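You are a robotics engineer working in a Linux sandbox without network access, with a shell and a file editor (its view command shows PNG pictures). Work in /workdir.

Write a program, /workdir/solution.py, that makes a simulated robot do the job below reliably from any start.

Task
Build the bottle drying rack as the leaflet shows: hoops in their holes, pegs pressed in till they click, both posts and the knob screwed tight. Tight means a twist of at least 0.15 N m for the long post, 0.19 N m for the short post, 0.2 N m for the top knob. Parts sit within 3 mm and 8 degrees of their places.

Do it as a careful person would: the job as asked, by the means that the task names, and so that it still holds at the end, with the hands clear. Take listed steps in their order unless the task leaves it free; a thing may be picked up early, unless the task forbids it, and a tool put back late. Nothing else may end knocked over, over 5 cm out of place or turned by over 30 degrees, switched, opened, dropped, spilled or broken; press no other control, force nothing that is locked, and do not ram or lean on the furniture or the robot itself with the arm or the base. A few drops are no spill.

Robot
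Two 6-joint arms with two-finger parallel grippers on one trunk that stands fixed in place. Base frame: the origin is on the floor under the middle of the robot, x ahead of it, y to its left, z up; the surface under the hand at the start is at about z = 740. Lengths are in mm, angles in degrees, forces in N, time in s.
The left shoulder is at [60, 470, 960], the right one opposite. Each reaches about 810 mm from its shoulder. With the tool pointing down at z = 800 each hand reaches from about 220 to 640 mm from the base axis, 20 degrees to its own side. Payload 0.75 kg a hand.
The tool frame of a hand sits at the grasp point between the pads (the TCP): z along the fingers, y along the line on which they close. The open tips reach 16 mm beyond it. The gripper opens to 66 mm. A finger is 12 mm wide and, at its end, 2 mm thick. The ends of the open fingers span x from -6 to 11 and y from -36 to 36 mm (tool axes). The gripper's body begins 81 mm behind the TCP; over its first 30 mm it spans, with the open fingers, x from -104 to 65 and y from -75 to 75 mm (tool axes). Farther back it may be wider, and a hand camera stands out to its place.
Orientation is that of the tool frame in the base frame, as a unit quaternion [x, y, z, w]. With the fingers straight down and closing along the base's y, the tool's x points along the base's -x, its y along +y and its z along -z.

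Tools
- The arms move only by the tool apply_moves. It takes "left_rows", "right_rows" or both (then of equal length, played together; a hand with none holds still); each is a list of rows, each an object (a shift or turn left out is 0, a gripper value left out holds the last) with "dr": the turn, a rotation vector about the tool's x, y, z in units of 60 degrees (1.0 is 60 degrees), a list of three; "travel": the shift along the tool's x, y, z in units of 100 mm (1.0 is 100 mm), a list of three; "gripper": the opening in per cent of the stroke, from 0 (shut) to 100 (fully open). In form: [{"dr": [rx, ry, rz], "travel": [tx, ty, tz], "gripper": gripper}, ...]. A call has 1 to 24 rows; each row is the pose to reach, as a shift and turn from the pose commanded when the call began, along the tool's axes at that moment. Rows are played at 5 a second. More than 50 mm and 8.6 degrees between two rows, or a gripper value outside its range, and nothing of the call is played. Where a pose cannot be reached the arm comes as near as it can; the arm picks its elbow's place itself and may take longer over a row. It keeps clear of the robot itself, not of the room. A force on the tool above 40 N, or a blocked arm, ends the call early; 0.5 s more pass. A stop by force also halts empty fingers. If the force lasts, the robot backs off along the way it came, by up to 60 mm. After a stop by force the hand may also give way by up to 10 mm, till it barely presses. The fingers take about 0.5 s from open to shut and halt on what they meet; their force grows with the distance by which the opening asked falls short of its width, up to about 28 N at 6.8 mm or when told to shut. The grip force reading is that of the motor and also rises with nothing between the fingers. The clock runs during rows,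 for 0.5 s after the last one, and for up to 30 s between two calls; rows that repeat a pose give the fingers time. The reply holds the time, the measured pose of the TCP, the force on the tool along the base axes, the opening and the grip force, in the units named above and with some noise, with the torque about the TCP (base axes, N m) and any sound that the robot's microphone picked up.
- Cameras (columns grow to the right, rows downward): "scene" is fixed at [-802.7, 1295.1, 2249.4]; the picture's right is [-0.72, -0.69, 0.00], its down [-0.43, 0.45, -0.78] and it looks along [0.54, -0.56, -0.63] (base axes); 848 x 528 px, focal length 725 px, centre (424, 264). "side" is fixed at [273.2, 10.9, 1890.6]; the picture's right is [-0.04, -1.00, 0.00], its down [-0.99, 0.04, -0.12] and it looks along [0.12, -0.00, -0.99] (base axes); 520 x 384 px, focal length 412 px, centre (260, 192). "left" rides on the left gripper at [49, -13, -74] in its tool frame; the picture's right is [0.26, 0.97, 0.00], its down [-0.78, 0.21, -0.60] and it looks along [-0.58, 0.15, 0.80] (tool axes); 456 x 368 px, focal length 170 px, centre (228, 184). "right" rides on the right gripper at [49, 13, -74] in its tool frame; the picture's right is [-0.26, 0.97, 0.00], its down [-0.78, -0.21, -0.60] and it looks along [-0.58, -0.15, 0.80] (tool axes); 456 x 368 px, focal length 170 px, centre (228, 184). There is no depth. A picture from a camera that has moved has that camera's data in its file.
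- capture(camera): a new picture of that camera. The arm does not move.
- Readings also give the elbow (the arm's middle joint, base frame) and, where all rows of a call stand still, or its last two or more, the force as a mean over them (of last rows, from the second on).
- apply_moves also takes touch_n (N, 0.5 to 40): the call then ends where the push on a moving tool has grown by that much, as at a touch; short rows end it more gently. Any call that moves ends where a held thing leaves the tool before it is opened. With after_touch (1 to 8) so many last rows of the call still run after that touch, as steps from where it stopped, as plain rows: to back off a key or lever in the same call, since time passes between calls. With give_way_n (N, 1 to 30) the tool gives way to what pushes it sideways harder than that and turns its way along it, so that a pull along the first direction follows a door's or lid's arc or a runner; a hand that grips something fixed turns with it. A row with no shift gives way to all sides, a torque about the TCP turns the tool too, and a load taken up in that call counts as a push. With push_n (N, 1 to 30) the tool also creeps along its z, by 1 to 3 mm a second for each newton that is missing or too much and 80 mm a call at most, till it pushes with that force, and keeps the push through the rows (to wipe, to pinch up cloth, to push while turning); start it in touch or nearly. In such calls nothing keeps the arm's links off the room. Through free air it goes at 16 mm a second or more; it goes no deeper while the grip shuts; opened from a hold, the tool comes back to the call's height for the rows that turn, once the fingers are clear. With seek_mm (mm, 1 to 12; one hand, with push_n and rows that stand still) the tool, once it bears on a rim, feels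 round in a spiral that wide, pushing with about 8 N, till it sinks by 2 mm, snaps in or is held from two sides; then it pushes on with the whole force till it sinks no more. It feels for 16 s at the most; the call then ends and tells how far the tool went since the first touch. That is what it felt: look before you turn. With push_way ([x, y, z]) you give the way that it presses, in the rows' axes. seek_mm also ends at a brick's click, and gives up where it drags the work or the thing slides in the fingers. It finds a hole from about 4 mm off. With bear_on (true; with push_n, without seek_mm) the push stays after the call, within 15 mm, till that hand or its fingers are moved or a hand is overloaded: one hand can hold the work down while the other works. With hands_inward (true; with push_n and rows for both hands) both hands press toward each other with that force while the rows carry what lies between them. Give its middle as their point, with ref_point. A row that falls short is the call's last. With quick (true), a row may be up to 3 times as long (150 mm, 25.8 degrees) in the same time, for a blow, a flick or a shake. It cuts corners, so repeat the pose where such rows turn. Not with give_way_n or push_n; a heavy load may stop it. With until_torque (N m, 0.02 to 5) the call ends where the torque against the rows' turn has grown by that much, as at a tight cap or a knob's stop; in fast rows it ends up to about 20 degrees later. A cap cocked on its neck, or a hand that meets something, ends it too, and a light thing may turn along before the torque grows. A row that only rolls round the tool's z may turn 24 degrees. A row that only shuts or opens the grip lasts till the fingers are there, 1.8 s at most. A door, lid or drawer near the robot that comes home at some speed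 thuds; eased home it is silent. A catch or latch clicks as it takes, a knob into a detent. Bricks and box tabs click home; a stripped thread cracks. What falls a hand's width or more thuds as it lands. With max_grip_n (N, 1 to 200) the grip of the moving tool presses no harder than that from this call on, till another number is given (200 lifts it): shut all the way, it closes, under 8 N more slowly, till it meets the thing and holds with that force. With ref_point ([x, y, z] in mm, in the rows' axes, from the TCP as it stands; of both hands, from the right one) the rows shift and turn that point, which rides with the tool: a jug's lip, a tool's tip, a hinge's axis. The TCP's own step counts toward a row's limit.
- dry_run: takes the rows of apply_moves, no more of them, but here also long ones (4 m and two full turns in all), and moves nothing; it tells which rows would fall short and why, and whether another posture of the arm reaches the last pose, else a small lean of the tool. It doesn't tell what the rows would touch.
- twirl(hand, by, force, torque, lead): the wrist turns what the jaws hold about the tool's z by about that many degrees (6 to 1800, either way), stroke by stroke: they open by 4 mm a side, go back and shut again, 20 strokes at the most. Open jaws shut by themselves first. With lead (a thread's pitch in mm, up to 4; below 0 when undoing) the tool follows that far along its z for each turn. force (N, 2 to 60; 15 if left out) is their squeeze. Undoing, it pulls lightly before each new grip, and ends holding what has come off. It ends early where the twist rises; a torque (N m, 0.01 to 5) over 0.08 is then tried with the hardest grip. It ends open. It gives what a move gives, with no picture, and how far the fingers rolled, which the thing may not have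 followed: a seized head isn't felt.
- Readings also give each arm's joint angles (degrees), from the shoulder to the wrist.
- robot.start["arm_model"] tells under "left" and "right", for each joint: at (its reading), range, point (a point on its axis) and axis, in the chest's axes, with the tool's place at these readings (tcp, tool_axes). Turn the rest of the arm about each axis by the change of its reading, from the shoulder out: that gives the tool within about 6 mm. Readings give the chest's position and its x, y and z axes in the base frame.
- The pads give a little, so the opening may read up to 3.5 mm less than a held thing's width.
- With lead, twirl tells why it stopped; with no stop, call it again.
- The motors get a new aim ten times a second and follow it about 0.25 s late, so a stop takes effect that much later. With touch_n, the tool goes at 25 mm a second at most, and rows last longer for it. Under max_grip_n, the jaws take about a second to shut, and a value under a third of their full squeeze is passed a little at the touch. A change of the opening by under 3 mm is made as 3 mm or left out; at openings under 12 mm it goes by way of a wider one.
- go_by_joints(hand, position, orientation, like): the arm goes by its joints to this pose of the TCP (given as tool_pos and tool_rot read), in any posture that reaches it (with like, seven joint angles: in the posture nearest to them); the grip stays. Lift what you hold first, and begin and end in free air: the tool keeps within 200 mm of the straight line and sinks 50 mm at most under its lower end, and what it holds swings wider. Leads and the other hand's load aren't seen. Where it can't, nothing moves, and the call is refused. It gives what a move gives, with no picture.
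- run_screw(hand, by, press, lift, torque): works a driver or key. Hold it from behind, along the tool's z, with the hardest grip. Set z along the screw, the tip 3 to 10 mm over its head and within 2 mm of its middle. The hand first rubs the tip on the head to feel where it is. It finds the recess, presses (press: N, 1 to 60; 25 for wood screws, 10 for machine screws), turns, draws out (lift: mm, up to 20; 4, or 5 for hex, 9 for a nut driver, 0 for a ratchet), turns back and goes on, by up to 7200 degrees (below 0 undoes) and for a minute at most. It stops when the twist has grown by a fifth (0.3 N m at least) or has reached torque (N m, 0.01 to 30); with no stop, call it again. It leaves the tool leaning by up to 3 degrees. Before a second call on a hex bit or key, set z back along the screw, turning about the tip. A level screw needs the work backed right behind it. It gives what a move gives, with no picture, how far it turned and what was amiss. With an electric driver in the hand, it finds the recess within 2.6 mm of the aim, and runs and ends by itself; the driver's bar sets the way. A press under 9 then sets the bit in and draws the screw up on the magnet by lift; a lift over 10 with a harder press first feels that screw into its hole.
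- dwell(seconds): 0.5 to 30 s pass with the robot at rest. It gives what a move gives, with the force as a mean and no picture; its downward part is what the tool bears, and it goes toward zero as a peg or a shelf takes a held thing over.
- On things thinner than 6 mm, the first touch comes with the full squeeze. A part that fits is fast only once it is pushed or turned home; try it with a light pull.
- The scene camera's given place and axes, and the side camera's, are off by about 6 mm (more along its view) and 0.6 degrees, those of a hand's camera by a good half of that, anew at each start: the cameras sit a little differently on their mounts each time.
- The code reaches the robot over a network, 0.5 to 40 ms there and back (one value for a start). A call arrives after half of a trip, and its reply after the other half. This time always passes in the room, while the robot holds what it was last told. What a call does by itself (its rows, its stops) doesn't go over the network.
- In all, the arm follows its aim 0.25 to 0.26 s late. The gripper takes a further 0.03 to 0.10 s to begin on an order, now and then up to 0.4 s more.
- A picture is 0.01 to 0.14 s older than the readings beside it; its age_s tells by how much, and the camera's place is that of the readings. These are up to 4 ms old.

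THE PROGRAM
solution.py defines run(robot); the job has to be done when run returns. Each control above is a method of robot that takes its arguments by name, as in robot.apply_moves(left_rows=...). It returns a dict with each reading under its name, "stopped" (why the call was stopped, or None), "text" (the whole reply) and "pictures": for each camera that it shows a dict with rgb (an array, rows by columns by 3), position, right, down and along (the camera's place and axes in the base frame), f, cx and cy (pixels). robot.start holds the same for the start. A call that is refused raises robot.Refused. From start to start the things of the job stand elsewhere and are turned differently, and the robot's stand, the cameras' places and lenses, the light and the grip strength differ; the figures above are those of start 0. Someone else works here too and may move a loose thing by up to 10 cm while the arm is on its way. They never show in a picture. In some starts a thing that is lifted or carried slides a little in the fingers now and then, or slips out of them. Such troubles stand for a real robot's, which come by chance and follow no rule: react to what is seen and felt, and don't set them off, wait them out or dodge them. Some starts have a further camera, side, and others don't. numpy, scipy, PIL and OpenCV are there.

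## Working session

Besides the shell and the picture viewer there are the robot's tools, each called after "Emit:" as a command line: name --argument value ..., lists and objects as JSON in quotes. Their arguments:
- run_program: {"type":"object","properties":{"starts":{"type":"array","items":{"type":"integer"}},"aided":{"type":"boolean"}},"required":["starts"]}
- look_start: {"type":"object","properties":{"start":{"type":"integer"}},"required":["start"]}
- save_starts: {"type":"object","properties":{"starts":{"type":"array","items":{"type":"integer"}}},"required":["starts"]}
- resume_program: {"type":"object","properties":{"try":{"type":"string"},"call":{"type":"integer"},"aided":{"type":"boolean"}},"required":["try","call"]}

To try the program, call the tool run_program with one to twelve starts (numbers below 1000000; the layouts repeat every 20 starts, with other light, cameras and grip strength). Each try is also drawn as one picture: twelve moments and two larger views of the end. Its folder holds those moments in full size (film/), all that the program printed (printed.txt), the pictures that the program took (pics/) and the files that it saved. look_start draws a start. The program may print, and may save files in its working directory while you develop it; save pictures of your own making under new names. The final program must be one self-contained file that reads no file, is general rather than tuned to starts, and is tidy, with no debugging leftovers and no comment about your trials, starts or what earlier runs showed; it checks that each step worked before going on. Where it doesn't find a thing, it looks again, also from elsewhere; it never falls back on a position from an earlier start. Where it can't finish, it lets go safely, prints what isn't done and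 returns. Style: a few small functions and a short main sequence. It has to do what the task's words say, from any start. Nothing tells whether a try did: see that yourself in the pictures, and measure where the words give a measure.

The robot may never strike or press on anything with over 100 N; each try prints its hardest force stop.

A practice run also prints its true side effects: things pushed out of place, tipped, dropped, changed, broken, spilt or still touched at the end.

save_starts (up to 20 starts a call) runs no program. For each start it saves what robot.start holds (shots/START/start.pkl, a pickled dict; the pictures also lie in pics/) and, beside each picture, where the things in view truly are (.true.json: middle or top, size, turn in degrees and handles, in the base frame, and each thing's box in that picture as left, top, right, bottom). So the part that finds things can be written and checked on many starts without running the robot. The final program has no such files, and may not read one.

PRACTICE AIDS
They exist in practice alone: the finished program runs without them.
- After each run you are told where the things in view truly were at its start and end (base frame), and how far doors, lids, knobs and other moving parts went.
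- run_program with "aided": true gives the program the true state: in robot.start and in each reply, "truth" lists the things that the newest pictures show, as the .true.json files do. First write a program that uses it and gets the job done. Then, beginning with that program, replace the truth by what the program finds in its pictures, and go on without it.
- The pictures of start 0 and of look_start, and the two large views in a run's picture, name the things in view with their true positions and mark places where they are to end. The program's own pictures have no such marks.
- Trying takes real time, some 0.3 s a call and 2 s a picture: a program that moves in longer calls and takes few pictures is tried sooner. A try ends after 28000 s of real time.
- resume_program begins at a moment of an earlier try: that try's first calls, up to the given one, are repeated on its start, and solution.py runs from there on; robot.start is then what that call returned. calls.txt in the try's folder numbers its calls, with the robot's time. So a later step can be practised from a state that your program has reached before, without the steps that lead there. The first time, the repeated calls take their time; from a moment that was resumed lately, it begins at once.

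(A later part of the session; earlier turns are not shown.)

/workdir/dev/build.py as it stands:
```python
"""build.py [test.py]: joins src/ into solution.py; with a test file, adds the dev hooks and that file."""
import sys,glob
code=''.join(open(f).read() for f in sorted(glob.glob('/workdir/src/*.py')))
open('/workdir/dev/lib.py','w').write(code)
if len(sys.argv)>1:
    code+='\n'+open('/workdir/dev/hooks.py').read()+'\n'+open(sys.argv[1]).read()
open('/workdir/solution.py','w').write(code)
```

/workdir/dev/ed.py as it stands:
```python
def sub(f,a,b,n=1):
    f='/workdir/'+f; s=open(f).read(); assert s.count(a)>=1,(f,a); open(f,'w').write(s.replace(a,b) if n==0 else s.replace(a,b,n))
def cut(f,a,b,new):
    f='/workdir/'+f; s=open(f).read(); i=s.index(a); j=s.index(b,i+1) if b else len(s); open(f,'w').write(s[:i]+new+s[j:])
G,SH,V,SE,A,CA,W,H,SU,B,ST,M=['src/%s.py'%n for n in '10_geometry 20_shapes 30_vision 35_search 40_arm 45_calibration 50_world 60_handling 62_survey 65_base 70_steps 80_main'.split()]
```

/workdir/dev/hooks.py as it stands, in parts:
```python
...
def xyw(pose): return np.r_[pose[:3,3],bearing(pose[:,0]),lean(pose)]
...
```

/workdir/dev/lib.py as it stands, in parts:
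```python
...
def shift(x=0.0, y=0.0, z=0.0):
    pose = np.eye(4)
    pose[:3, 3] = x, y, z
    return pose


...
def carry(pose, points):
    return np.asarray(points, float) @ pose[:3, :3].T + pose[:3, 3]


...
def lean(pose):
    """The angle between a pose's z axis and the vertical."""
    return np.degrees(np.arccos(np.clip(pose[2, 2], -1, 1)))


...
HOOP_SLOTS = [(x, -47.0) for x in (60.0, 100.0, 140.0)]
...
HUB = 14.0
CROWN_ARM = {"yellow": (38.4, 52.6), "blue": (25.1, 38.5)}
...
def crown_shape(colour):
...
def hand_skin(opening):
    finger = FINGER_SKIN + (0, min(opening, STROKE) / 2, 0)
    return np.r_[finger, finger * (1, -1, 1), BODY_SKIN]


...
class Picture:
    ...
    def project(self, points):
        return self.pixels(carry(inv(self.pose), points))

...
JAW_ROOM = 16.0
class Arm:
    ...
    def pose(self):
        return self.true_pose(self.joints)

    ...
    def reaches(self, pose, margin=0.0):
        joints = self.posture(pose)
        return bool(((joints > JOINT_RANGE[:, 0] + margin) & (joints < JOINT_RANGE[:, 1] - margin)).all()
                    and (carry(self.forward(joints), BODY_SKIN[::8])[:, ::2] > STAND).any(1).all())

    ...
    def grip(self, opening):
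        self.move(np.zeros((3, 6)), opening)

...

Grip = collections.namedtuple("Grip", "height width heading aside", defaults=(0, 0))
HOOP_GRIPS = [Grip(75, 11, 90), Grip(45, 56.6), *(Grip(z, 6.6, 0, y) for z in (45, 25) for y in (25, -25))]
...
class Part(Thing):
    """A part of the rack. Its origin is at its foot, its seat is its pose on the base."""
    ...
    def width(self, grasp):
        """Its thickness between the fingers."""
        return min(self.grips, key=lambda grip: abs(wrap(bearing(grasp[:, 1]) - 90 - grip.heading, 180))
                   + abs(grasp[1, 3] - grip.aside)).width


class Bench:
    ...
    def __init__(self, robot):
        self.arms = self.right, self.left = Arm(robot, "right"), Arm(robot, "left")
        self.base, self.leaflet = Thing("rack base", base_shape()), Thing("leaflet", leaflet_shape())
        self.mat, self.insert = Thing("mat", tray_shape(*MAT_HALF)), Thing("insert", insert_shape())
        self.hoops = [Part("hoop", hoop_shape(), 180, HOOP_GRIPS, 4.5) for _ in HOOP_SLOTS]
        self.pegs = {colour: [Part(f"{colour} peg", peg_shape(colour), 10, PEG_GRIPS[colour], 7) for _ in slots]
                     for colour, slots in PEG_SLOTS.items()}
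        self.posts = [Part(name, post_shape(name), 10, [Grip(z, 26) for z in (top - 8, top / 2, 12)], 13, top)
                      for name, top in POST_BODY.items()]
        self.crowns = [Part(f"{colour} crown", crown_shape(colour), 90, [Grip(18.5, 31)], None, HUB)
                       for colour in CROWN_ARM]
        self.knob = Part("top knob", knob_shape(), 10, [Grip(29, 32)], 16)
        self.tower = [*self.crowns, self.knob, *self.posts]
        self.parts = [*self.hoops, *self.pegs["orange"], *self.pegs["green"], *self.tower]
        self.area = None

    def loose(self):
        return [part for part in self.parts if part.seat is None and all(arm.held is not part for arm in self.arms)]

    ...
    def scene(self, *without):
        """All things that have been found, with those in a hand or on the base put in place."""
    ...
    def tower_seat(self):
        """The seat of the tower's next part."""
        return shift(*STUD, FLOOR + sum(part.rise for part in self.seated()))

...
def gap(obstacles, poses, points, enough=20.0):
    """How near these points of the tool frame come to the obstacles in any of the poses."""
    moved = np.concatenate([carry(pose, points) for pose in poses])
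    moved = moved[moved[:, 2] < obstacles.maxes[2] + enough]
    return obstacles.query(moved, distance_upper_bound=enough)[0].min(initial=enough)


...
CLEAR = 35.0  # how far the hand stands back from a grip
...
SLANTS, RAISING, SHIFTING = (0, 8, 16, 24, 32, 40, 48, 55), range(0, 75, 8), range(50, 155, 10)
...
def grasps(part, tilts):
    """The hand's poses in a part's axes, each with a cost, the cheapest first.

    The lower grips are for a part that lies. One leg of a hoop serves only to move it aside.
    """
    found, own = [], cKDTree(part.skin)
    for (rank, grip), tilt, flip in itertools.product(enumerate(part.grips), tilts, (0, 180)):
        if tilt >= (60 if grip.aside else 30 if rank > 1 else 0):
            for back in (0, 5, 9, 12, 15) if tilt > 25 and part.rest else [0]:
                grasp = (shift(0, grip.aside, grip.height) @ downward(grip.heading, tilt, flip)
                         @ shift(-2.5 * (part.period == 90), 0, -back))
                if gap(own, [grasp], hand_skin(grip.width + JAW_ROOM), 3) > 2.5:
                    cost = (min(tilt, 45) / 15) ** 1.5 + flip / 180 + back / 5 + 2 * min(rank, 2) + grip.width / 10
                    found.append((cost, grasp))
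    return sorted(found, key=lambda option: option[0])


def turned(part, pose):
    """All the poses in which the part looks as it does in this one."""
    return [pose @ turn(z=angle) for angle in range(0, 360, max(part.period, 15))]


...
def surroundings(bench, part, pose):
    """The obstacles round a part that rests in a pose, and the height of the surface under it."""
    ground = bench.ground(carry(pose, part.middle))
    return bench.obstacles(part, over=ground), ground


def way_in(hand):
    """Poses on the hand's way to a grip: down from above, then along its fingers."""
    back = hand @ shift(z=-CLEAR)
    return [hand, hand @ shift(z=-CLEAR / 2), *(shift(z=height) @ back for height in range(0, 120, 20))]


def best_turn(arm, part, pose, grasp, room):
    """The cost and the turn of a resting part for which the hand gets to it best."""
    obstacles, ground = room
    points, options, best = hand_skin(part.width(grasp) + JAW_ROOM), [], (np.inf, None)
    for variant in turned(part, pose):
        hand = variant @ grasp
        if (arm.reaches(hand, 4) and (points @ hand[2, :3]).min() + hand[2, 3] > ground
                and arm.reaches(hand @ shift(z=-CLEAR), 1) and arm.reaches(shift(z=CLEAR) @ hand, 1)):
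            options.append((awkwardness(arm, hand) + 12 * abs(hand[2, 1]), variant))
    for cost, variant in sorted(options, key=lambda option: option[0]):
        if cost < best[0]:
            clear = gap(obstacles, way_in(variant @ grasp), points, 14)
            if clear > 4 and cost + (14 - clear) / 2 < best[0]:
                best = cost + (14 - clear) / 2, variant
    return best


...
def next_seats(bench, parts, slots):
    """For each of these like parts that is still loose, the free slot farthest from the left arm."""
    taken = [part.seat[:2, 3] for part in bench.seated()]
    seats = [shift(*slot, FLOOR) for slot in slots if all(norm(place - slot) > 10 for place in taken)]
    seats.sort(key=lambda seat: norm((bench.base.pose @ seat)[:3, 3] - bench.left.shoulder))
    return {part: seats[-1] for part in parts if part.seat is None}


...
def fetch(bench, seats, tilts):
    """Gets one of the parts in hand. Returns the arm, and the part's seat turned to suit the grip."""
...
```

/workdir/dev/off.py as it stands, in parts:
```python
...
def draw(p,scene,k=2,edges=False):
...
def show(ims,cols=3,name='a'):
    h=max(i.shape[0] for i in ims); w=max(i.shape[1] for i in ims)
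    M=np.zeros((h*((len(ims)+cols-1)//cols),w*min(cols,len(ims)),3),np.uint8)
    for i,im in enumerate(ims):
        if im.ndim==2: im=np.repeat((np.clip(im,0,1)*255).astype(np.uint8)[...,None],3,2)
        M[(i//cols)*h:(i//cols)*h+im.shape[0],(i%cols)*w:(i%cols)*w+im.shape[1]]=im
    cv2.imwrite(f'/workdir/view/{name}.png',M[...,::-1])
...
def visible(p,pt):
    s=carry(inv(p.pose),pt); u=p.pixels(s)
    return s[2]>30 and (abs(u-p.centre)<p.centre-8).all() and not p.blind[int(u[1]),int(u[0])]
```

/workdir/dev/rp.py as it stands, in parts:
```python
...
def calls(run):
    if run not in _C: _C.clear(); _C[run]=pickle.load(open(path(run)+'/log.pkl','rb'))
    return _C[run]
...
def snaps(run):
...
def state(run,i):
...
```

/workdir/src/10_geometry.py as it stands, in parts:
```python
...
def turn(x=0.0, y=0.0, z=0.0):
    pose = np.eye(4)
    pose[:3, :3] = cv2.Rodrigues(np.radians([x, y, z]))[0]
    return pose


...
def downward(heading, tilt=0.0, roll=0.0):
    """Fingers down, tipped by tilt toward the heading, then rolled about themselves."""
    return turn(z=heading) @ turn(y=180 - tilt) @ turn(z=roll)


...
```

Emit:
run_program --starts '[260,262,265,267,269,273,274,278]' --aided true

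```text
start 260: the program ran to its end; ended at 1868 s after 1076 calls; force stops 1, the hardest at 45 N; side effects: none; picture: runs/028_start260/film.png
truly, at the start (base frame, mm): rack base middle [428.0, 7.0, 755.0], turned -84.0 degrees; lid hoop middle [379.0, 458.0, 783.0], turned -109.0 degrees; lid hoop middle [356.0, 392.0, 783.0], turned -109.0 degrees; lid hoop middle [334.0, 326.0, 783.0], turned -109.0 degrees; yellow crown middle [385.0, -275.0, 761.0], turned -90.0 degrees; blue crown middle [417.0, -370.0, 761.0], turned 78.0 degrees; long green peg middle [535.0, 405.0, 817.0], turned -109.0 degrees; long green peg middle [512.0, 339.0, 817.0], turned -109.0 degrees; long green peg middle [490.0, 272.0, 817.0], turned -109.0 degrees; short orange peg middle [469.0, 428.0, 789.0], turned -109.0 degrees; short orange peg middle [446.0, 361.0, 789.0], turned -109.0 degrees; short orange peg middle [423.0, 295.0, 789.0], turned -109.0 degrees; long post middle [525.0, -245.0, 804.0], turned -90.0 degrees; short post middle [363.0, -500.0, 753.0], turned 149.0 degrees; top knob middle [465.0, -241.0, 761.0], turned 119.0 degrees; peg insert middle [423.0, 369.0, 749.0], turned -109.0 degrees
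truly, at the end (base frame, mm): rack base middle [407.0, 6.0, 755.0], turned -123.0 degrees; lid hoop middle [649.0, -140.0, 745.0], turned -155.0 degrees; lid hoop middle [313.0, -53.0, 795.0], turned -123.0 degrees; lid hoop middle [292.0, -87.0, 795.0], turned 57.0 degrees; yellow crown middle [384.0, -104.0, 868.0], turned -27.0 degrees; blue crown middle [384.0, -104.0, 937.0], turned 154.0 degrees; long green peg middle [457.0, -9.0, 829.0], turned -150.0 degrees; long green peg middle [528.0, 100.0, 829.0], turned -129.0 degrees; long green peg middle [492.0, 45.0, 829.0], turned -135.0 degrees; short orange peg middle [377.0, 43.0, 802.0], turned -161.0 degrees; short orange peg middle [448.0, 152.0, 802.0], turned -151.0 degrees; short orange peg middle [413.0, 97.0, 801.0], turned -138.0 degrees; long post middle [383.0, -104.0, 817.0], turned 4.0 degrees; short post middle [383.0, -104.0, 906.0], turned 15.0 degrees; top knob middle [383.0, -104.0, 951.0], turned -68.0 degrees; peg insert middle [423.0, 369.0, 749.0], turned -109.0 degrees
set_hoop: dropped
set_hoop: no hoop is to be had
set_hoop: no hoop is to be had
set_hoop: no hoop is to be had
set_hoop: no hoop is to be had
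set_hoop: no hoop is to be had
straighten_hoops: no hoop is to be had
straighten_hoops: no hoop is to be had
straighten_hoops: no hoop is to be had
straighten_hoops: no hoop is to be had
straighten_hoops: no hoop is to be had
set_crown: dropped
screw_on: the right arm stopped in row 7 (right hand): the force on the tool passed its limit at 45 N (the readings are from after the stop); the commanded pose is now the measured one
screw_on: dropped
straighten_hoops: no hoop is to be had
straighten_hoops: no hoop is to be had
straighten_hoops: no hoop is to be had
straighten_hoops: no hoop is to be had
straighten_hoops: no hoop is to be had

start 262: the program ran to its end; ended at 1168 s after 676 calls; force stops 0; side effects: none; picture: runs/028_start262/film.png
truly, at the start (base frame, mm): rack base middle [426.0, -90.0, 755.0], turned -84.0 degrees; lid hoop middle [327.0, 353.0, 783.0], turned -91.0 degrees; lid hoop middle [326.0, 283.0, 783.0], turned -91.0 degrees; lid hoop middle [325.0, 213.0, 783.0], turned -91.0 degrees; yellow crown middle [372.0, -383.0, 761.0], turned 104.0 degrees; blue crown middle [388.0, -481.0, 761.0], turned 177.0 degrees; long green peg middle [492.0, 352.0, 817.0], turned -91.0 degrees; long green peg middle [491.0, 282.0, 817.0], turned -91.0 degrees; long green peg middle [490.0, 212.0, 817.0], turned -91.0 degrees; short orange peg middle [422.0, 352.0, 789.0], turned -91.0 degrees; short orange peg middle [421.0, 282.0, 789.0], turned -91.0 degrees; short orange peg middle [420.0, 212.0, 789.0], turned -91.0 degrees; long post middle [475.0, -345.0, 804.0], turned -90.0 degrees; short post middle [274.0, -130.0, 753.0], turned 99.0 degrees; top knob middle [417.0, -574.0, 756.0], turned 22.0 degrees; peg insert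 middle [396.0, 282.0, 749.0], turned -91.0 degrees
truly, at the end (base frame, mm): rack base middle [360.0, -43.0, 755.0], turned -130.0 degrees; lid hoop middle [285.0, -59.0, 795.0], turned -130.0 degrees; lid hoop middle [262.0, -87.0, 795.0], turned -130.0 degrees; lid hoop middle [232.0, -123.0, 795.0], turned -130.0 degrees; yellow crown middle [323.0, -149.0, 868.0], turned 142.0 degrees; blue crown middle [279.0, -143.0, 778.0], turned -100.0 degrees; long green peg middle [490.0, 37.0, 829.0], turned -110.0 degrees; long green peg middle [449.0, -14.0, 829.0], turned -128.0 degrees; long green peg middle [408.0, -63.0, 829.0], turned -131.0 degrees; short orange peg middle [418.0, 97.0, 802.0], turned -116.0 degrees; short orange peg middle [376.0, 47.0, 802.0], turned -125.0 degrees; short orange peg middle [335.0, -3.0, 802.0], turned -125.0 degrees; long post middle [323.0, -149.0, 817.0], turned 23.0 degrees; short post middle [323.0, -149.0, 906.0], turned 0.0 degrees; top knob middle [417.0, -574.0, 756.0], turned 22.0 degrees; tree insert middle [390.0, -420.0, 744.0], turned -90.0 degrees
set_hoop: dropped
press_peg: dropped
set_crown: dropped
set_crown: no blue crown is to be had
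set_crown: no blue crown is to be had
set_crown: no blue crown is to be had
set_crown: no blue crown is to be had
Not done: set_crown failed 5 times. Not in place: [blue crown, top knob]

start 265: the program ran to its end; ended at 1649 s after 989 calls; force stops 0; side effects: none; picture: runs/028_start265/film.png
truly, at the start (base frame, mm): rack base middle [464.0, -21.0, 755.0], turned -179.0 degrees; lid hoop middle [368.0, 347.0, 783.0], turned -103.0 degrees; lid hoop middle [352.0, 279.0, 783.0], turned -103.0 degrees; lid hoop middle [336.0, 210.0, 783.0], turned -103.0 degrees; yellow crown middle [404.0, -351.0, 761.0], turned -16.0 degrees; blue crown middle [449.0, -476.0, 761.0], turned 140.0 degrees; long green peg middle [528.0, 310.0, 817.0], turned -103.0 degrees; long green peg middle [513.0, 242.0, 817.0], turned -103.0 degrees; long green peg middle [497.0, 173.0, 817.0], turned -103.0 degrees; short orange peg middle [460.0, 326.0, 789.0], turned -103.0 degrees; short orange peg middle [444.0, 257.0, 789.0], turned -103.0 degrees; short orange peg middle [429.0, 189.0, 789.0], turned -103.0 degrees; long post middle [525.0, -345.0, 804.0], turned -90.0 degrees; short post middle [455.0, -615.0, 753.0], turned 123.0 degrees; top knob middle [610.0, -242.0, 756.0], turned -56.0 degrees; peg insert middle [420.0, 263.0, 749.0], turned -103.0 degrees
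truly, at the end (base frame, mm): rack base middle [374.0, -41.0, 755.0], turned -103.0 degrees; lid hoop middle [297.0, -167.0, 795.0], turned -103.0 degrees; lid hoop middle [306.0, -128.0, 795.0], turned -103.0 degrees; lid hoop middle [315.0, -89.0, 795.0], turned -103.0 degrees; yellow crown middle [390.0, -153.0, 868.0], turned -103.0 degrees; blue crown middle [390.0, -153.0, 937.0], turned -103.0 degrees; long green peg middle [455.0, 89.0, 829.0], turned -121.0 degrees; long green peg middle [441.0, 25.0, 829.0], turned -129.0 degrees; long green peg middle [426.0, -38.0, 829.0], turned -135.0 degrees; short orange peg middle [363.0, 110.0, 801.0], turned -136.0 degrees; short orange peg middle [348.0, 47.0, 801.0], turned -133.0 degrees; short orange peg middle [334.0, -16.0, 802.0], turned -120.0 degrees; long post middle [389.0, -152.0, 817.0], turned 13.0 degrees; short post middle [389.0, -152.0, 906.0], turned 40.0 degrees; top knob middle [389.0, -152.0, 951.0], turned 119.0 degrees; tree insert middle [440.0, -420.0, 744.0], turned -90.0 degrees
set_hoop: dropped
set_hoop: the hoop does not go in
set_hoop: the hoop does not go in
press_peg: dropped
set_crown: dropped

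start 267: the program ran to its end; ended at 1444 s after 834 calls; force stops 0; side effects: none; picture: runs/028_start267/film.png
truly, at the start (base frame, mm): rack base middle [494.0, -69.0, 755.0], turned -87.0 degrees; lid hoop middle [340.0, 354.0, 783.0], turned -83.0 degrees; lid hoop middle [348.0, 284.0, 783.0], turned -83.0 degrees; lid hoop middle [356.0, 215.0, 783.0], turned -83.0 degrees; yellow crown middle [385.0, -375.0, 761.0], turned -90.0 degrees; blue crown middle [405.0, -485.0, 761.0], turned -90.0 degrees; long green peg middle [503.0, 374.0, 817.0], turned -83.0 degrees; long green peg middle [512.0, 304.0, 817.0], turned -83.0 degrees; long green peg middle [520.0, 235.0, 817.0], turned -83.0 degrees; short orange peg middle [434.0, 365.0, 789.0], turned -83.0 degrees; short orange peg middle [442.0, 296.0, 789.0], turned -83.0 degrees; short orange peg middle [451.0, 226.0, 789.0], turned -83.0 degrees; long post middle [525.0, -345.0, 804.0], turned -90.0 degrees; short post middle [317.0, -163.0, 753.0], turned -160.0 degrees; top knob middle [336.0, -565.0, 756.0], turned 84.0 degrees; peg insert middle [417.0, 293.0, 749.0], turned -83.0 degrees
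truly, at the end (base frame, mm): rack base middle [377.0, -46.0, 755.0], turned -100.0 degrees; lid hoop middle [320.0, -96.0, 795.0], turned -100.0 degrees; lid hoop middle [313.0, -136.0, 795.0], turned -100.0 degrees; lid hoop middle [306.0, -176.0, 795.0], turned -100.0 degrees; yellow crown middle [398.0, -157.0, 868.0], turned -10.0 degrees; blue crown middle [397.0, -157.0, 937.0], turned 171.0 degrees; long green peg middle [452.0, 87.0, 829.0], turned -93.0 degrees; long green peg middle [440.0, 23.0, 829.0], turned -130.0 degrees; long green peg middle [429.0, -41.0, 829.0], turned -128.0 degrees; short orange peg middle [358.0, 104.0, 802.0], turned -123.0 degrees; short orange peg middle [347.0, 41.0, 802.0], turned -113.0 degrees; short orange peg middle [335.0, -23.0, 801.0], turned -112.0 degrees; long post middle [397.0, -157.0, 817.0], turned 11.0 degrees; short post middle [397.0, -157.0, 906.0], turned -2.0 degrees; top knob middle [397.0, -157.0, 951.0], turned 13.0 degrees; tree insert middle [440.0, -420.0, 744.0], turned -90.0 degrees
press_peg: dropped
set_crown: dropped
screw_on: dropped

start 269: the program ran to its end; ended at 1212 s after 718 calls; force stops 0; side effects: none; picture: runs/028_start269/film.png
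truly, at the start (base frame, mm): rack base middle [434.0, -87.0, 755.0], turned -94.0 degrees; lid hoop middle [377.0, 351.0, 783.0], turned -94.0 degrees; lid hoop middle [372.0, 281.0, 783.0], turned -94.0 degrees; lid hoop middle [367.0, 211.0, 783.0], turned -94.0 degrees; yellow crown middle [384.0, -366.0, 761.0], turned -89.0 degrees; blue crown middle [403.0, -474.0, 761.0], turned -88.0 degrees; long green peg middle [541.0, 339.0, 817.0], turned -94.0 degrees; long green peg middle [536.0, 269.0, 817.0], turned -94.0 degrees; long green peg middle [531.0, 200.0, 817.0], turned -94.0 degrees; short orange peg middle [472.0, 344.0, 789.0], turned -94.0 degrees; short orange peg middle [467.0, 274.0, 789.0], turned -94.0 degrees; short orange peg middle [462.0, 205.0, 789.0], turned -94.0 degrees; long post middle [523.0, -334.0, 804.0], turned -89.0 degrees; short post middle [461.0, -490.0, 758.0], turned 126.0 degrees; top knob middle [471.0, -611.0, 756.0], turned 138.0 degrees; peg insert middle [442.0, 276.0, 749.0], turned -94.0 degrees
truly, at the end (base frame, mm): rack base middle [364.0, -59.0, 755.0], turned -105.0 degrees; lid hoop middle [304.0, -105.0, 795.0], turned -105.0 degrees; lid hoop middle [293.0, -143.0, 795.0], turned 75.0 degrees; lid hoop middle [283.0, -182.0, 795.0], turned -105.0 degrees; yellow crown middle [376.0, -171.0, 868.0], turned -13.0 degrees; blue crown middle [376.0, -171.0, 937.0], turned -16.0 degrees; long green peg middle [450.0, 68.0, 829.0], turned -166.0 degrees; long green peg middle [433.0, 6.0, 829.0], turned -134.0 degrees; long green peg middle [416.0, -57.0, 829.0], turned -149.0 degrees; short orange peg middle [358.0, 93.0, 801.0], turned -144.0 degrees; short orange peg middle [341.0, 30.0, 801.0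], turned -133.0 degrees; short orange peg middle [324.0, -33.0, 801.0], turned -131.0 degrees; long post middle [376.0, -171.0, 817.0], turned 65.0 degrees; short post middle [376.0, -171.0, 906.0], turned 95.0 degrees; top knob middle [376.0, -171.0, 951.0], turned -20.0 degrees; tree insert middle [435.0, -405.0, 744.0], turned -90.0 degrees
press_peg: dropped
screw_on: dropped
set_crown: dropped

start 273: the program ran to its end; ended at 1167 s after 686 calls; force stops 0; side effects: none; picture: runs/028_start273/film.png
truly, at the start (base frame, mm): rack base middle [390.0, -33.0, 755.0], turned -78.0 degrees; lid hoop middle [323.0, 378.0, 783.0], turned -89.0 degrees; lid hoop middle [324.0, 308.0, 783.0], turned -89.0 degrees; lid hoop middle [326.0, 238.0, 783.0], turned -89.0 degrees; yellow crown middle [390.0, -313.0, 761.0], turned 28.0 degrees; blue crown middle [355.0, -435.0, 761.0], turned -90.0 degrees; long green peg middle [488.0, 382.0, 817.0], turned -89.0 degrees; long green peg middle [489.0, 312.0, 817.0], turned -89.0 degrees; long green peg middle [491.0, 242.0, 817.0], turned -89.0 degrees; short orange peg middle [418.0, 380.0, 789.0], turned -89.0 degrees; short orange peg middle [419.0, 310.0, 789.0], turned -89.0 degrees; short orange peg middle [421.0, 240.0, 789.0], turned -89.0 degrees; long post middle [475.0, -295.0, 804.0], turned -90.0 degrees; short post middle [353.0, -567.0, 753.0], turned -6.0 degrees; top knob middle [475.0, -445.0, 761.0], turned -90.0 degrees; peg insert middle [394.0, 310.0, 749.0], turned -89.0 degrees
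truly, at the end (base frame, mm): rack base middle [380.0, -27.0, 755.0], turned -129.0 degrees; lid hoop middle [306.0, -44.0, 795.0], turned -129.0 degrees; lid hoop middle [281.0, -75.0, 795.0], turned -129.0 degrees; lid hoop middle [256.0, -106.0, 795.0], turned -129.0 degrees; yellow crown middle [345.0, -134.0, 868.0], turned 51.0 degrees; blue crown middle [452.0, -142.0, 756.0], turned -139.0 degrees; long green peg middle [510.0, 54.0, 829.0], turned -113.0 degrees; long green peg middle [469.0, 4.0, 829.0], turned -128.0 degrees; long green peg middle [428.0, -46.0, 829.0], turned 111.0 degrees; short orange peg middle [437.0, 114.0, 801.0], turned -118.0 degrees; short orange peg middle [396.0, 64.0, 801.0], turned -118.0 degrees; short orange peg middle [355.0, 13.0, 801.0], turned -125.0 degrees; long post middle [345.0, -133.0, 817.0], turned 3.0 degrees; short post middle [345.0, -133.0, 906.0], turned 75.0 degrees; top knob middle [475.0, -445.0, 761.0], turned -90.0 degrees; tree insert middle [390.0, -370.0, 744.0], turned -90.0 degrees
press_peg: dropped
set_crown: dropped
set_crown: no blue crown is to be had
set_crown: no blue crown is to be had
set_crown: no blue crown is to be had
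set_crown: no blue crown is to be had
Not done: set_crown failed 5 times. Not in place: [blue crown, top knob]

start 274: the program ran to its end; ended at 1345 s after 790 calls; force stops 0; side effects: none; picture: runs/028_start274/film.png
truly, at the start (base frame, mm): rack base middle [506.0, 23.0, 755.0], turned -94.0 degrees; lid hoop middle [404.0, 458.0, 783.0], turned -91.0 degrees; lid hoop middle [402.0, 388.0, 783.0], turned -91.0 degrees; lid hoop middle [400.0, 318.0, 783.0], turned -91.0 degrees; yellow crown middle [464.0, -257.0, 761.0], turned 176.0 degrees; blue crown middle [491.0, -377.0, 761.0], turned -164.0 degrees; long green peg middle [569.0, 454.0, 817.0], turned -91.0 degrees; long green peg middle [567.0, 384.0, 817.0], turned -91.0 degrees; long green peg middle [565.0, 314.0, 817.0], turned -91.0 degrees; short orange peg middle [499.0, 456.0, 789.0], turned -91.0 degrees; short orange peg middle [497.0, 386.0, 789.0], turned -91.0 degrees; short orange peg middle [495.0, 316.0, 789.0], turned -91.0 degrees; long post middle [575.0, -245.0, 804.0], turned -90.0 degrees; short post middle [709.0, -183.0, 753.0], turned 27.0 degrees; top knob middle [534.0, -494.0, 756.0], turned -102.0 degrees; peg insert middle [472.0, 387.0, 749.0], turned -91.0 degrees
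truly, at the end (base frame, mm): rack base middle [385.0, -4.0, 755.0], turned -91.0 degrees; lid hoop middle [337.0, -63.0, 795.0], turned -91.0 degrees; lid hoop middle [336.0, -103.0, 795.0], turned -91.0 degrees; lid hoop middle [335.0, -142.0, 795.0], turned -91.0 degrees; yellow crown middle [423.0, -109.0, 868.0], turned 178.0 degrees; blue crown middle [423.0, -110.0, 937.0], turned -180.0 degrees; long green peg middle [439.0, 140.0, 829.0], turned -157.0 degrees; long green peg middle [437.0, 75.0, 829.0], turned -136.0 degrees; long green peg middle [436.0, 9.0, 829.0], turned 161.0 degrees; short orange peg middle [344.0, 142.0, 802.0], turned -129.0 degrees; short orange peg middle [342.0, 77.0, 801.0], turned -138.0 degrees; short orange peg middle [341.0, 12.0, 801.0], turned -140.0 degrees; long post middle [423.0, -110.0, 817.0], turned 0.0 degrees; short post middle [423.0, -110.0, 906.0], turned 53.0 degrees; top knob middle [423.0, -110.0, 951.0], turned 97.0 degrees; peg insert middle [469.0, 386.0, 749.0], turned -91.0 degrees
press_peg: dropped
set_crown: dropped
screw_on: dropped

start 278: the program ran to its end; ended at 1387 s after 834 calls; force stops 0; side effects: none; picture: runs/028_start278/film.png
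truly, at the start (base frame, mm): rack base middle [436.0, 30.0, 755.0], turned -87.0 degrees; lid hoop middle [323.0, 428.0, 783.0], turned -88.0 degrees; lid hoop middle [326.0, 358.0, 783.0], turned -88.0 degrees; lid hoop middle [328.0, 288.0, 783.0], turned -88.0 degrees; yellow crown middle [392.0, -279.0, 761.0], turned -89.0 degrees; blue crown middle [352.0, -369.0, 761.0], turned -91.0 degrees; long green peg middle [488.0, 434.0, 817.0], turned -88.0 degrees; long green peg middle [491.0, 364.0, 817.0], turned -88.0 degrees; long green peg middle [493.0, 294.0, 817.0], turned -88.0 degrees; short orange peg middle [418.0, 431.0, 789.0], turned -88.0 degrees; short orange peg middle [421.0, 361.0, 789.0], turned -88.0 degrees; short orange peg middle [423.0, 291.0, 789.0], turned -88.0 degrees; long post middle [473.0, -230.0, 804.0], turned -91.0 degrees; short post middle [406.0, -465.0, 753.0], turned -163.0 degrees; top knob middle [340.0, -486.0, 756.0], turned -23.0 degrees; peg insert middle [396.0, 360.0, 749.0], turned -88.0 degrees
truly, at the end (base frame, mm): rack base middle [358.0, 29.0, 755.0], turned -109.0 degrees; lid hoop middle [295.0, -12.0, 795.0], turned -109.0 degrees; lid hoop middle [281.0, -50.0, 795.0], turned -109.0 degrees; lid hoop middle [268.0, -88.0, 795.0], turned -109.0 degrees; yellow crown middle [362.0, -84.0, 868.0], turned -20.0 degrees; blue crown middle [361.0, -83.0, 937.0], turned -19.0 degrees; long green peg middle [454.0, 150.0, 829.0], turned -118.0 degrees; long green peg middle [432.0, 88.0, 829.0], turned -107.0 degrees; long green peg middle [410.0, 27.0, 829.0], turned -135.0 degrees; short orange peg middle [364.0, 181.0, 801.0], turned -165.0 degrees; short orange peg middle [342.0, 120.0, 802.0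], turned -125.0 degrees; short orange peg middle [321.0, 58.0, 802.0], turned 84.0 degrees; long post middle [361.0, -83.0, 817.0], turned 9.0 degrees; short post middle [361.0, -83.0, 906.0], turned 58.0 degrees; top knob middle [361.0, -83.0, 951.0], turned -65.0 degrees; peg insert middle [396.0, 360.0, 749.0], turned -88.0 degrees
press_peg: dropped
set_crown: dropped
set_crown: the yellow crown does not sit in its place
screw_on: dropped
```

```bash
cd /workdir; for s in 260 262 273; do echo == $s; grep -E "SABOT|locate_parts|hunt|passed its|bring_near" runs/028_start$s/log.txt | cut -c1-200 | awk '!s[substr($0,12)]++' | sed 's/  */ /g' | head -9; done; cd dev; cat > x7.py <<'E'
from rp import *
ims=[]
for run,i in (('028_start260',150),('028_start262',660),('028_start273',670)):
    C=calls(run); S=snaps(run); j=min(k for k in S if k>=i); B,_,_=state(run,j)
    part=[p for p in B.loose() if p.pose is not None and ('hoop' in p.name and lean(p.pose)>45 or 'blue' in p.name)][0]
    best=[]
    for k in S:
        if j-60<k<=j:
            _,a,p=state(run,k); s=carry(inv(p.pose),part.place)
            if visible(p,part.place): best.append((norm(s),k))
    for _,k in sorted(best)[:2]:
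        _,a,p=state(run,k); im=draw(p,B.scene()); u=(p.project(part.place)*2).astype(int)
        ims.append(cv2.getRectSubPix(im,(400,400),(float(u[0]),float(u[1]))))
    print(run,part,xyw(part.pose))
show(ims,6//2)
E
python3 x7.py
```

```text
== 260
 47 84 hunt -> ('short post', '0.74', array([ 409., -520., 755., 97., 90.]), [([363.0, -500.0, 753.0], 149.0, 90)]) cpu5
 47 84 locate_parts -> [('short post', array([ 409., -520., 755., 97., 90.]))] base [438.9 7.2 740. -83.9 0. ] cpu24
 83 178 SABOTAGE hoop [410. 34. 964.]
 117 236 hunt -> ('hoop', '0.85', array([ 695., -123., 743., -129., 88.]), [([649.0, -140.0, 745.0], -155.0, 88), ([357.0, 392.0, 783.0], -109.0, 0), ([334.0, 326.0, 783.0], -109.0, 0)]) 
 117 236 locate_parts -> [('hoop', array([ 695., -123., 743., -129., 88.])), ('short post', array([ 408., -521., 754., 47., 90.]))] base [ 428.4 21.5 739.6 -119.4 0.1] cpu9
 117 236 bring_near -> ('hoop', False) 
 194 369 locate_parts -> [('hoop', array([ 695., -123., 743., -126., 88.])), ('short post', array([ 408., -520., 754., 74., 90.]))] base [ 428.7 21.3 739.8 -119.4 0.1] cpu6
 222 421 locate_parts -> [('hoop', array([ 695., -123., 742., -141., 87.])), ('short post', array([ 409., -521., 753., 71., 90.]))] base [ 428.7 21.8 740.1 -119.3 0.1] cpu6
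 250 473 locate_parts -> [('hoop', array([ 695., -123., 742., -149., 87.])), ('short post', array([ 408., -521., 754., 72., 90.]))] base [ 428.7 21. 739.9 -119.3 0.1] cpu6
== 262
 47 85 hunt -> ('short post', '0.87', array([ 276., -170., 753., 36., 91.]), [([274.0, -130.0, 753.0], 99.0, 90)]) cpu6
 47 85 locate_parts -> [('short post', array([ 276., -170., 753., 36., 91.]))] base [421.8 -91.9 740. -84.7 0. ] cpu25
 57 133 SABOTAGE short post [ 556. -475. 942.]
 92 192 locate_parts -> [] base [421.8 -91.5 739.8 -84.7 0.1] cpu7
 233 440 SABOTAGE orange peg [394. 103. 874.]
 267 498 locate_parts -> [] base [ 362. -36.3 739.8 -129.3 0. ] cpu6
 558 957 SABOTAGE blue crown [ 318. -148. 981.]
 592 1014 hunt -> ('blue crown', '0.70', array([ 268., -142., 765., 80., 29.]), [([279.0, -143.0, 778.0], -100.0, 29)]) cpu9
 592 1014 locate_parts -> [('blue crown', array([ 268., -142., 765., 80., 29.]))] base [ 356.1 -44. 739.5 -130.1 0.1] cpu10
== 273
 47 84 hunt -> ('short post', '0.74', array([ 309., -567., 754., 93., 90.]), [([353.0, -567.0, 753.0], -6.0, 90)]) cpu6
 47 84 locate_parts -> [('short post', array([ 309., -567., 754., 93., 90.]))] base [389.5 -37.7 740. -78.8 0. ] cpu24
 248 429 SABOTAGE green peg [429. -48. 887.]
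 283 489 hunt -> ('green peg', '0.80', array([ 412., -117., 760., 173., 97.]), [([486.0, 384.0, 817.0], -88.0, 0), ([488.0, 314.0, 817.0], -88.0, 0), ([482.0, -111.0, 759.0], -149.0, 101)]) 
 283 489 locate_parts -> [('green peg', array([ 412., -117., 760., 173., 97.])), ('short post', array([ 307., -567., 753., 143., 89.]))] base [ 384.5 -26.5 739.6 -128.8 0.3] cpu7
 300 528 bring_near -> ('green peg', True) 
 474 807 bring_near -> ('short post', True) 
 568 957 SABOTAGE blue crown [ 359. -159. 976.]
 602 1013 hunt -> ('blue crown', '0.57', array([ 450., -148., 741., 40., 2.]), [([452.0, -142.0, 756.0], -139.0, 0)]) cpu5
028_start260 hoop [ 695.3 -122.7  743.1 -128.6   88.3]
028_start262 blue crown [ 267.  -141.9  764.9   79.7   29. ]
028_start273 blue crown [ 450.4 -148.2  740.7   39.9    1.6]
```

View /workdir/view/a.png

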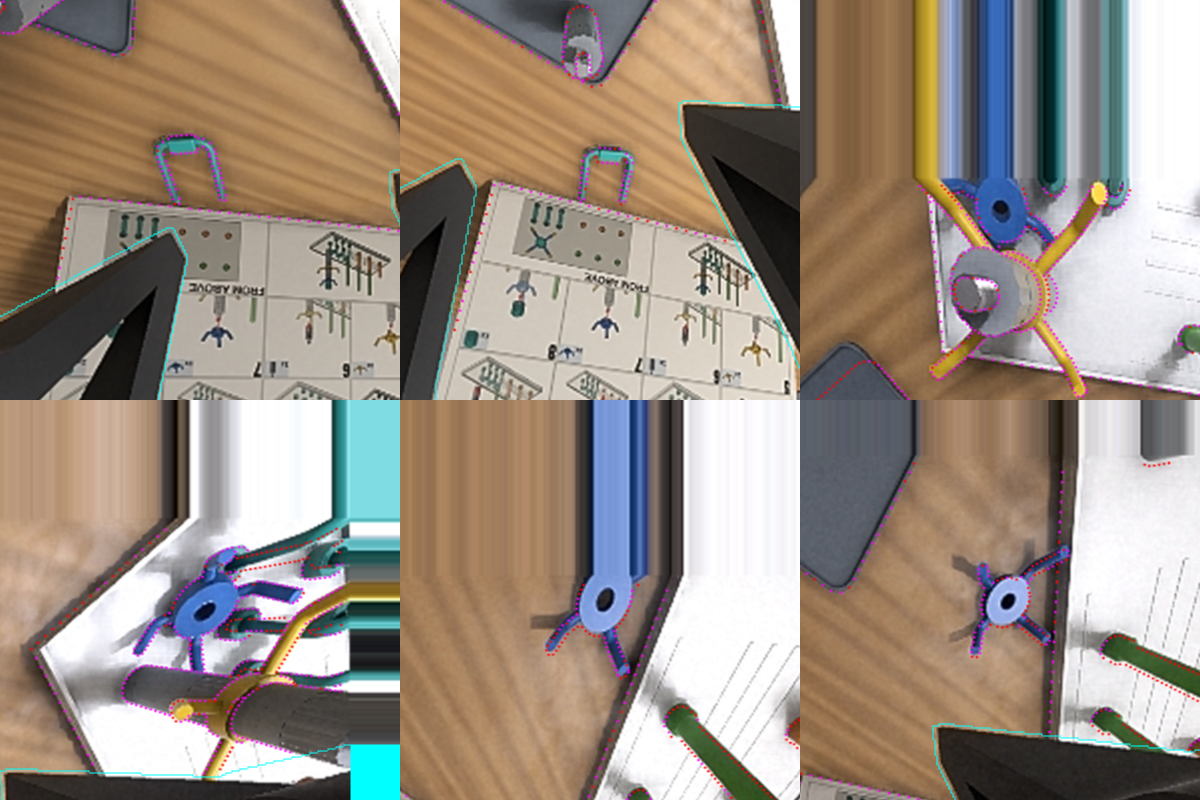

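```bash
cd /workdir/dev; cat > x8.py <<'E'
from rp import *
def why(B,arm,part,pose,tilts):
    obstacles,ground=surroundings(B,part,pose); out={}
    for cost,grasp in grasps(part,tilts):
        pts=hand_skin(part.width(grasp)+JAW_ROOM)
        for v in turned(part,pose):
            hand=v@grasp
            if not arm.reaches(hand,4): continue
            low=(pts@hand[2,:3]).min()+hand[2,3]-ground
            r=arm.reaches(hand@shift(z=-CLEAR),1) and arm.reaches(shift(z=CLEAR)@hand,1)
            g=gap(obstacles,way_in(hand),pts,14)
            k=(part.width(grasp),round(180-lean(grasp)))
            s=(min(low,0)+min(g-4,0)+r,round(low,1),r,round(g,1))
            out[k]=max(out.get(k,(-999,)),s)
    print(part,arm.name,'ground',ground,{k:v[1:] for k,v in sorted(out.items())})
if __name__=='__main__':
  np.set_printoptions(legacy='1.25')
  for run,i,tilts in (('028_start260',150,SLANTS+tuple(SHIFTING)),('028_start262',660,SLANTS),('028_start273',670,SLANTS)):
    S=snaps(run); j=min(k for k in S if k>=i); B,_,_=state(run,j)
    part=[p for p in B.loose() if p.pose is not None and ('hoop' in p.name and lean(p.pose)>45 or 'blue' in p.name)][0]
    print(sorted({round(180-lean(g)) for _,g in grasps(part,tilts)}), xyw(B.leaflet.pose))
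    why(B,B.right,part,part.pose,tilts)
E
python3 x8.py
```

```text
[0, 8, 16, 24, 32, 40, 48, 50, 55, 60, 70, 80, 90, 100, 110, 120, 130, 140, 150] [691. -42. 740.  12.   0.]
hoop right ground 740.0 {(56.6, 48): (2.4, True, 0.5), (56.6, 50): (-1.5, True, 0.4), (56.6, 55): (-1.0, True, 0.9), (56.6, 60): (-0.4, True, 8.1)}
[0, 8, 16, 24, 32] [583. -90. 740.   6.   0.]
blue crown right ground 758.0 {(31, 0): (6.5, True, 0.4), (31, 8): (6.7, True, 0.4), (31, 16): (6.3, True, 0.3), (31, 24): (6.8, True, 0.4), (31, 32): (-3.3, True, 0.1)}
[0, 8, 16, 24, 32] [622. -12. 740.  16.   0.]
blue crown right ground 740.0 {(31, 0): (2.6, True, 0.6), (31, 8): (2.3, True, 1.5), (31, 16): (2.2, True, 1.6), (31, 24): (2.5, True, 1.5), (31, 32): (2.9, True, 1.5)}
```

```bash
cd /workdir/dev; grep -n -A6 "def downward" ../src/10_geometry.py; cat p3.py | head -60; cp -r ../src src_028; cat > e.py <<'E'
from ed import *
sub(W,'"height width heading aside", defaults=(0, 0))','"height width heading aside out", defaults=(0, 0, 0))')
sub(W,'''        self.crowns = [Part(f"{colour} crown", crown_shape(colour), 90, [Grip(18.5, 31)], None, HUB)
                       for colour in CROWN_ARM]''','''        self.crowns = [Part(f"{colour} crown", crown_shape(colour), 90,
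                            [Grip(18.5, 31), Grip(20, 6.4, 45, 0, tip - 6)], None, HUB)
                       for colour, (_, tip) in CROWN_ARM.items()]''')
sub(H,'''One leg of a hoop serves only to move it aside.''','''A hoop's leg or a crown's arm serves only to move it aside.''')
sub(H,'''if tilt >= (60 if grip.aside else 30 if rank > 1 else 0):''','''if tilt >= (56 if grip.aside or grip.out else 30 if rank > 1 else 0):''')
sub(H,'''                grasp = (shift(0, grip.aside, grip.height) @ downward(grip.heading, tilt, flip)
                         @ shift(-2.5 * (part.period == 90), 0, -back))''','''                grasp = (turn(z=grip.heading) @ shift(-grip.out, grip.aside, grip.height) @ downward(0, tilt, flip)
                         @ shift(-2.5 * (part.period == 90), 0, -back))''')
sub(H,'+ hand[2, 3] > ground\n','+ hand[2, 3] > ground - 1\n')
E
python3 e.py; cd ..; python3 dev/build.py dev/t0.py; cd dev; cat > x9.py <<'E'
from x8 import *
np.set_printoptions(legacy='1.25')
def fake(B):
    def pick(bench,arm,part,grasp): print('  pick',arm.name,part,'tilt %.0f w %.1f'%(180-lean(grasp),part.width(grasp)),'hand lean %.0f'%(180-lean(part.pose@grasp))); arm.held,arm.grasp=part,grasp
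    def put_down(bench,arm,pose): print('  put',xyw(pose)); arm.held.pose=pose; arm.held=None
    lib.pick,lib.put_down=pick,put_down
for run,i,tilts in (('028_start260',150,SHIFTING),('028_start262',660,RAISING),('028_start273',670,RAISING)):
    S=snaps(run); j=min(k for k in S if k>=i); B,_,_=state(run,j); fake(B)
    part=[p for p in B.loose() if p.pose is not None and ('hoop' in p.name and lean(p.pose)>45 or 'blue' in p.name)][0]
    why(B,B.right,part,part.pose,tilts)
    try: lib.fetch(B,{part:B.tower_seat()} if part in B.tower else next_seats(B,[part],HOOP_SLOTS),SLANTS)
    except Trouble as e: print(e)
E
python3 x9.py
```

```text
85:def downward(heading, tilt=0.0, roll=0.0):
86-    """Fingers down, tipped by tilt toward the heading, then rolled about themselves."""
87-    return turn(z=heading) @ turn(y=180 - tilt) @ turn(z=roll)
88-
89-
90-def ramp(value, zero, one):
91-    return np.clip((value - zero) / (one - zero), 0, 1)
"""dry run of the planner with a random lying peg/hoop: p3.py seed n"""
from top import *
import lib
def fake_pick(b,a,p,g):
    a.held,a.grasp=p,g; OUT.append('%s%s%.0f/%d'%(a.name[0].upper(),p.name[0],180-lean(g),carry(g,(0,0,10))[2])+'s'*int(abs(g[1,3])>20)) if p is LOST else None
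def fake_put(b,a,pose):
    a.held.pose=pose; OUT.append('>%s'%('up' if lean(pose)<5 else 'LY')) if a.held is LOST else None; a.held=None
def fake_drag(b,a,g,m):
    c,u=pulled(flat(b.base.place),flat(b.base.pose[:,0]),flat(carry(g,(3,0,12))),m); b.base.pose=shift(c.real,c.imag,740)@turn(z=np.angle(u,1)); LOST is None or OUT.append("D")
lib.pick,lib.put_down,lib.drag=fake_pick,fake_put,fake_drag
lib.travel=lambda *a,**k:None
def drop(B,p,seat):
    a=p.place[:2]; b=(B.base.pose@seat)[:2,3]
    for _ in range(999):
        c=a+(b-a)*rng.uniform(0,.7)+rng.normal(0,45,2); z=B.ground(np.r_[c,0])
        pose=shift(*c,z+p.rest+.5)@turn(z=rng.uniform(0,360))@shift(-p.middle[2])@turn(y=90); pts=carry(pose,p.skin)
        if pts[:,0].min()>B.area[0] and B.obstacles(p,over=z).query(pts)[0].min()>2.5 and min(B.ground(q) for q in pts[::40])>z-10 and max(B.ground(q) for q in pts[::40])<z+6: p.pose=pose; return 'z%d'%(z-740)
def step(B,seats,n,k):
    global LOST
    arrange(B,n)
    if k==K:
        LOST=max((p for p in seats()),key=lambda p:(-p.middle[2],norm(p.place-B.left.shoulder))); OUT.append(drop(B,LOST,seats()[LOST])+' %s %s'%(LOST.name[0],np.r_[carry(LOST.pose,LOST.middle)[:2],bearing(LOST.pose[:,2])].round()))
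    if k==K: arrange(B,n)
    a,seat=fetch(B,seats(),SLANTS); p=a.held; a.held=None; p.seat=seat
ims=[]
for seed in range(int(sys.argv[1]),int(sys.argv[1])+int(sys.argv[2])):
    rng=np.random.default_rng(seed); s=seed%20; K=rng.integers(9); LOST=None
    f=f'cache/arr{s}.pkl'; B=bench(s); B.insert.pose=B.insert.pose@turn(z=180*(B.insert.pose[1,0]>0)); OUT=[]; t0=time.time(); k=0
    if not os.path.exists(f): arrange(B,(1,.25,.25)); pickle.dump([t.pose for t in (B.base,*B.parts)],open(f,'wb'))
    for t,p in zip((B.base,*B.parts),pickle.load(open(f,'rb'))): t.pose=p
    try:
        for k in range(9):
            if LOST is None or LOST.seat is None:
                if k<3: step(B,lambda:next_seats(B,B.hoops,HOOP_SLOTS),(1,.25,.25),k)
                else: step(B,lambda:next_seats(B,B.pegs['orange'],PEG_SLOTS['orange'])|next_seats(B,B.pegs['green'],PEG_SLOTS['green']),(0,1,.7),k)
    except Trouble as e: OUT.append('TROUBLE '+str(e)[:14]); ims.append(top(B,str(seed),.4))
    print('%2d k%d'%(seed,K),' '.join(OUT),'%ds'%(time.time()-t0),flush=True)
if ims: show(ims,3,'p%s'%sys.argv[1])
hoop right ground 740.0 {(56.6, 50): (-1.5, True, 0.4), (56.6, 60): (-0.4, True, 8.1)}
  put [534.  510.  743.8 -85.2   7.7]
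the hoop cannot be set as it is held
blue crown right ground 758.0 {(6.4, 56): (-56.9, True, 0.5), (6.4, 64): (-65.9, True, 0.2), (6.4, 72): (-77.0, True, 0.5), (31, 0): (6.5, True, 0.4), (31, 8): (6.7, True, 0.4), (31, 16): (6.3, True, 0.3), (31, 24): (6.8, True, 0.4), (31, 32): (-3.3, True, 0.1)}
no blue crown is to be had
blue crown right ground 740.0 {(6.4, 56): (-6.3, True, 1.6), (6.4, 64): (-18.6, True, 0.9), (6.4, 72): (-30.2, True, 0.5), (31, 0): (2.6, True, 0.6), (31, 8): (2.3, True, 1.5), (31, 16): (2.2, True, 1.6), (31, 24): (2.5, True, 1.5), (31, 32): (2.9, True, 1.5)}
no blue crown is to be had
```

```bash
cd /workdir/dev; cat > e.py <<'E'
from ed import *
sub(H,'''if tilt >= (56 if grip.aside or grip.out else 30 if rank > 1 else 0):''','''if max(tilts) > max(SLANTS) if grip.aside or grip.out else tilt >= 30 or rank < 2:''')
E
python3 e.py; cd ..; python3 dev/build.py dev/t0.py; cd dev; sed -i "s/('028_start260',150/('028_start260',190/" x9.py; python3 x9.py
```

```text
hoop right ground 740.0 {(6.6, 50): (-1.4, True, 8.1), (56.6, 50): (-1.5, True, 0.4), (56.6, 60): (-0.4, True, 8.1)}
no hoop is to be had
blue crown right ground 758.0 {(6.4, 0): (16.5, True, 0.4), (6.4, 8): (16.1, True, 0.4), (6.4, 16): (16.4, True, 0.4), (6.4, 24): (16.1, True, 0.3), (6.4, 32): (15.6, True, 0.6), (6.4, 40): (16.2, True, 0.4), (6.4, 48): (-46.8, True, 0.6), (6.4, 56): (-56.9, True, 0.5), (6.4, 64): (-65.9, True, 0.2), (6.4, 72): (-77.0, True, 0.5), (31, 0): (6.5, True, 0.4), (31, 8): (6.7, True, 0.4), (31, 16): (6.3, True, 0.3), (31, 24): (6.8, True, 0.4), (31, 32): (-3.3, True, 0.1)}
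no blue crown is to be had
blue crown right ground 740.0 {(6.4, 0): (5.1, True, 8.9), (6.4, 8): (4.9, True, 14.0), (6.4, 16): (4.7, True, 14.0), (6.4, 24): (5.0, True, 14.0), (6.4, 32): (5.5, True, 14.0), (6.4, 40): (6.3, True, 7.2), (6.4, 48): (6.5, True, 1.2), (6.4, 56): (-6.3, True, 1.6), (6.4, 64): (-18.6, True, 0.9), (6.4, 72): (-30.2, True, 0.5), (31, 0): (2.6, True, 0.6), (31, 8): (2.3, True, 1.5), (31, 16): (2.2, True, 1.6), (31, 24): (2.5, True, 1.5), (31, 32): (2.9, True, 1.5)}
  pick right blue crown tilt 8 w 6.4 hand lean 7
  put [ 462.  -315.8  745.   180.     0. ]
  pick right blue crown tilt 0 w 31.0 hand lean 0
```

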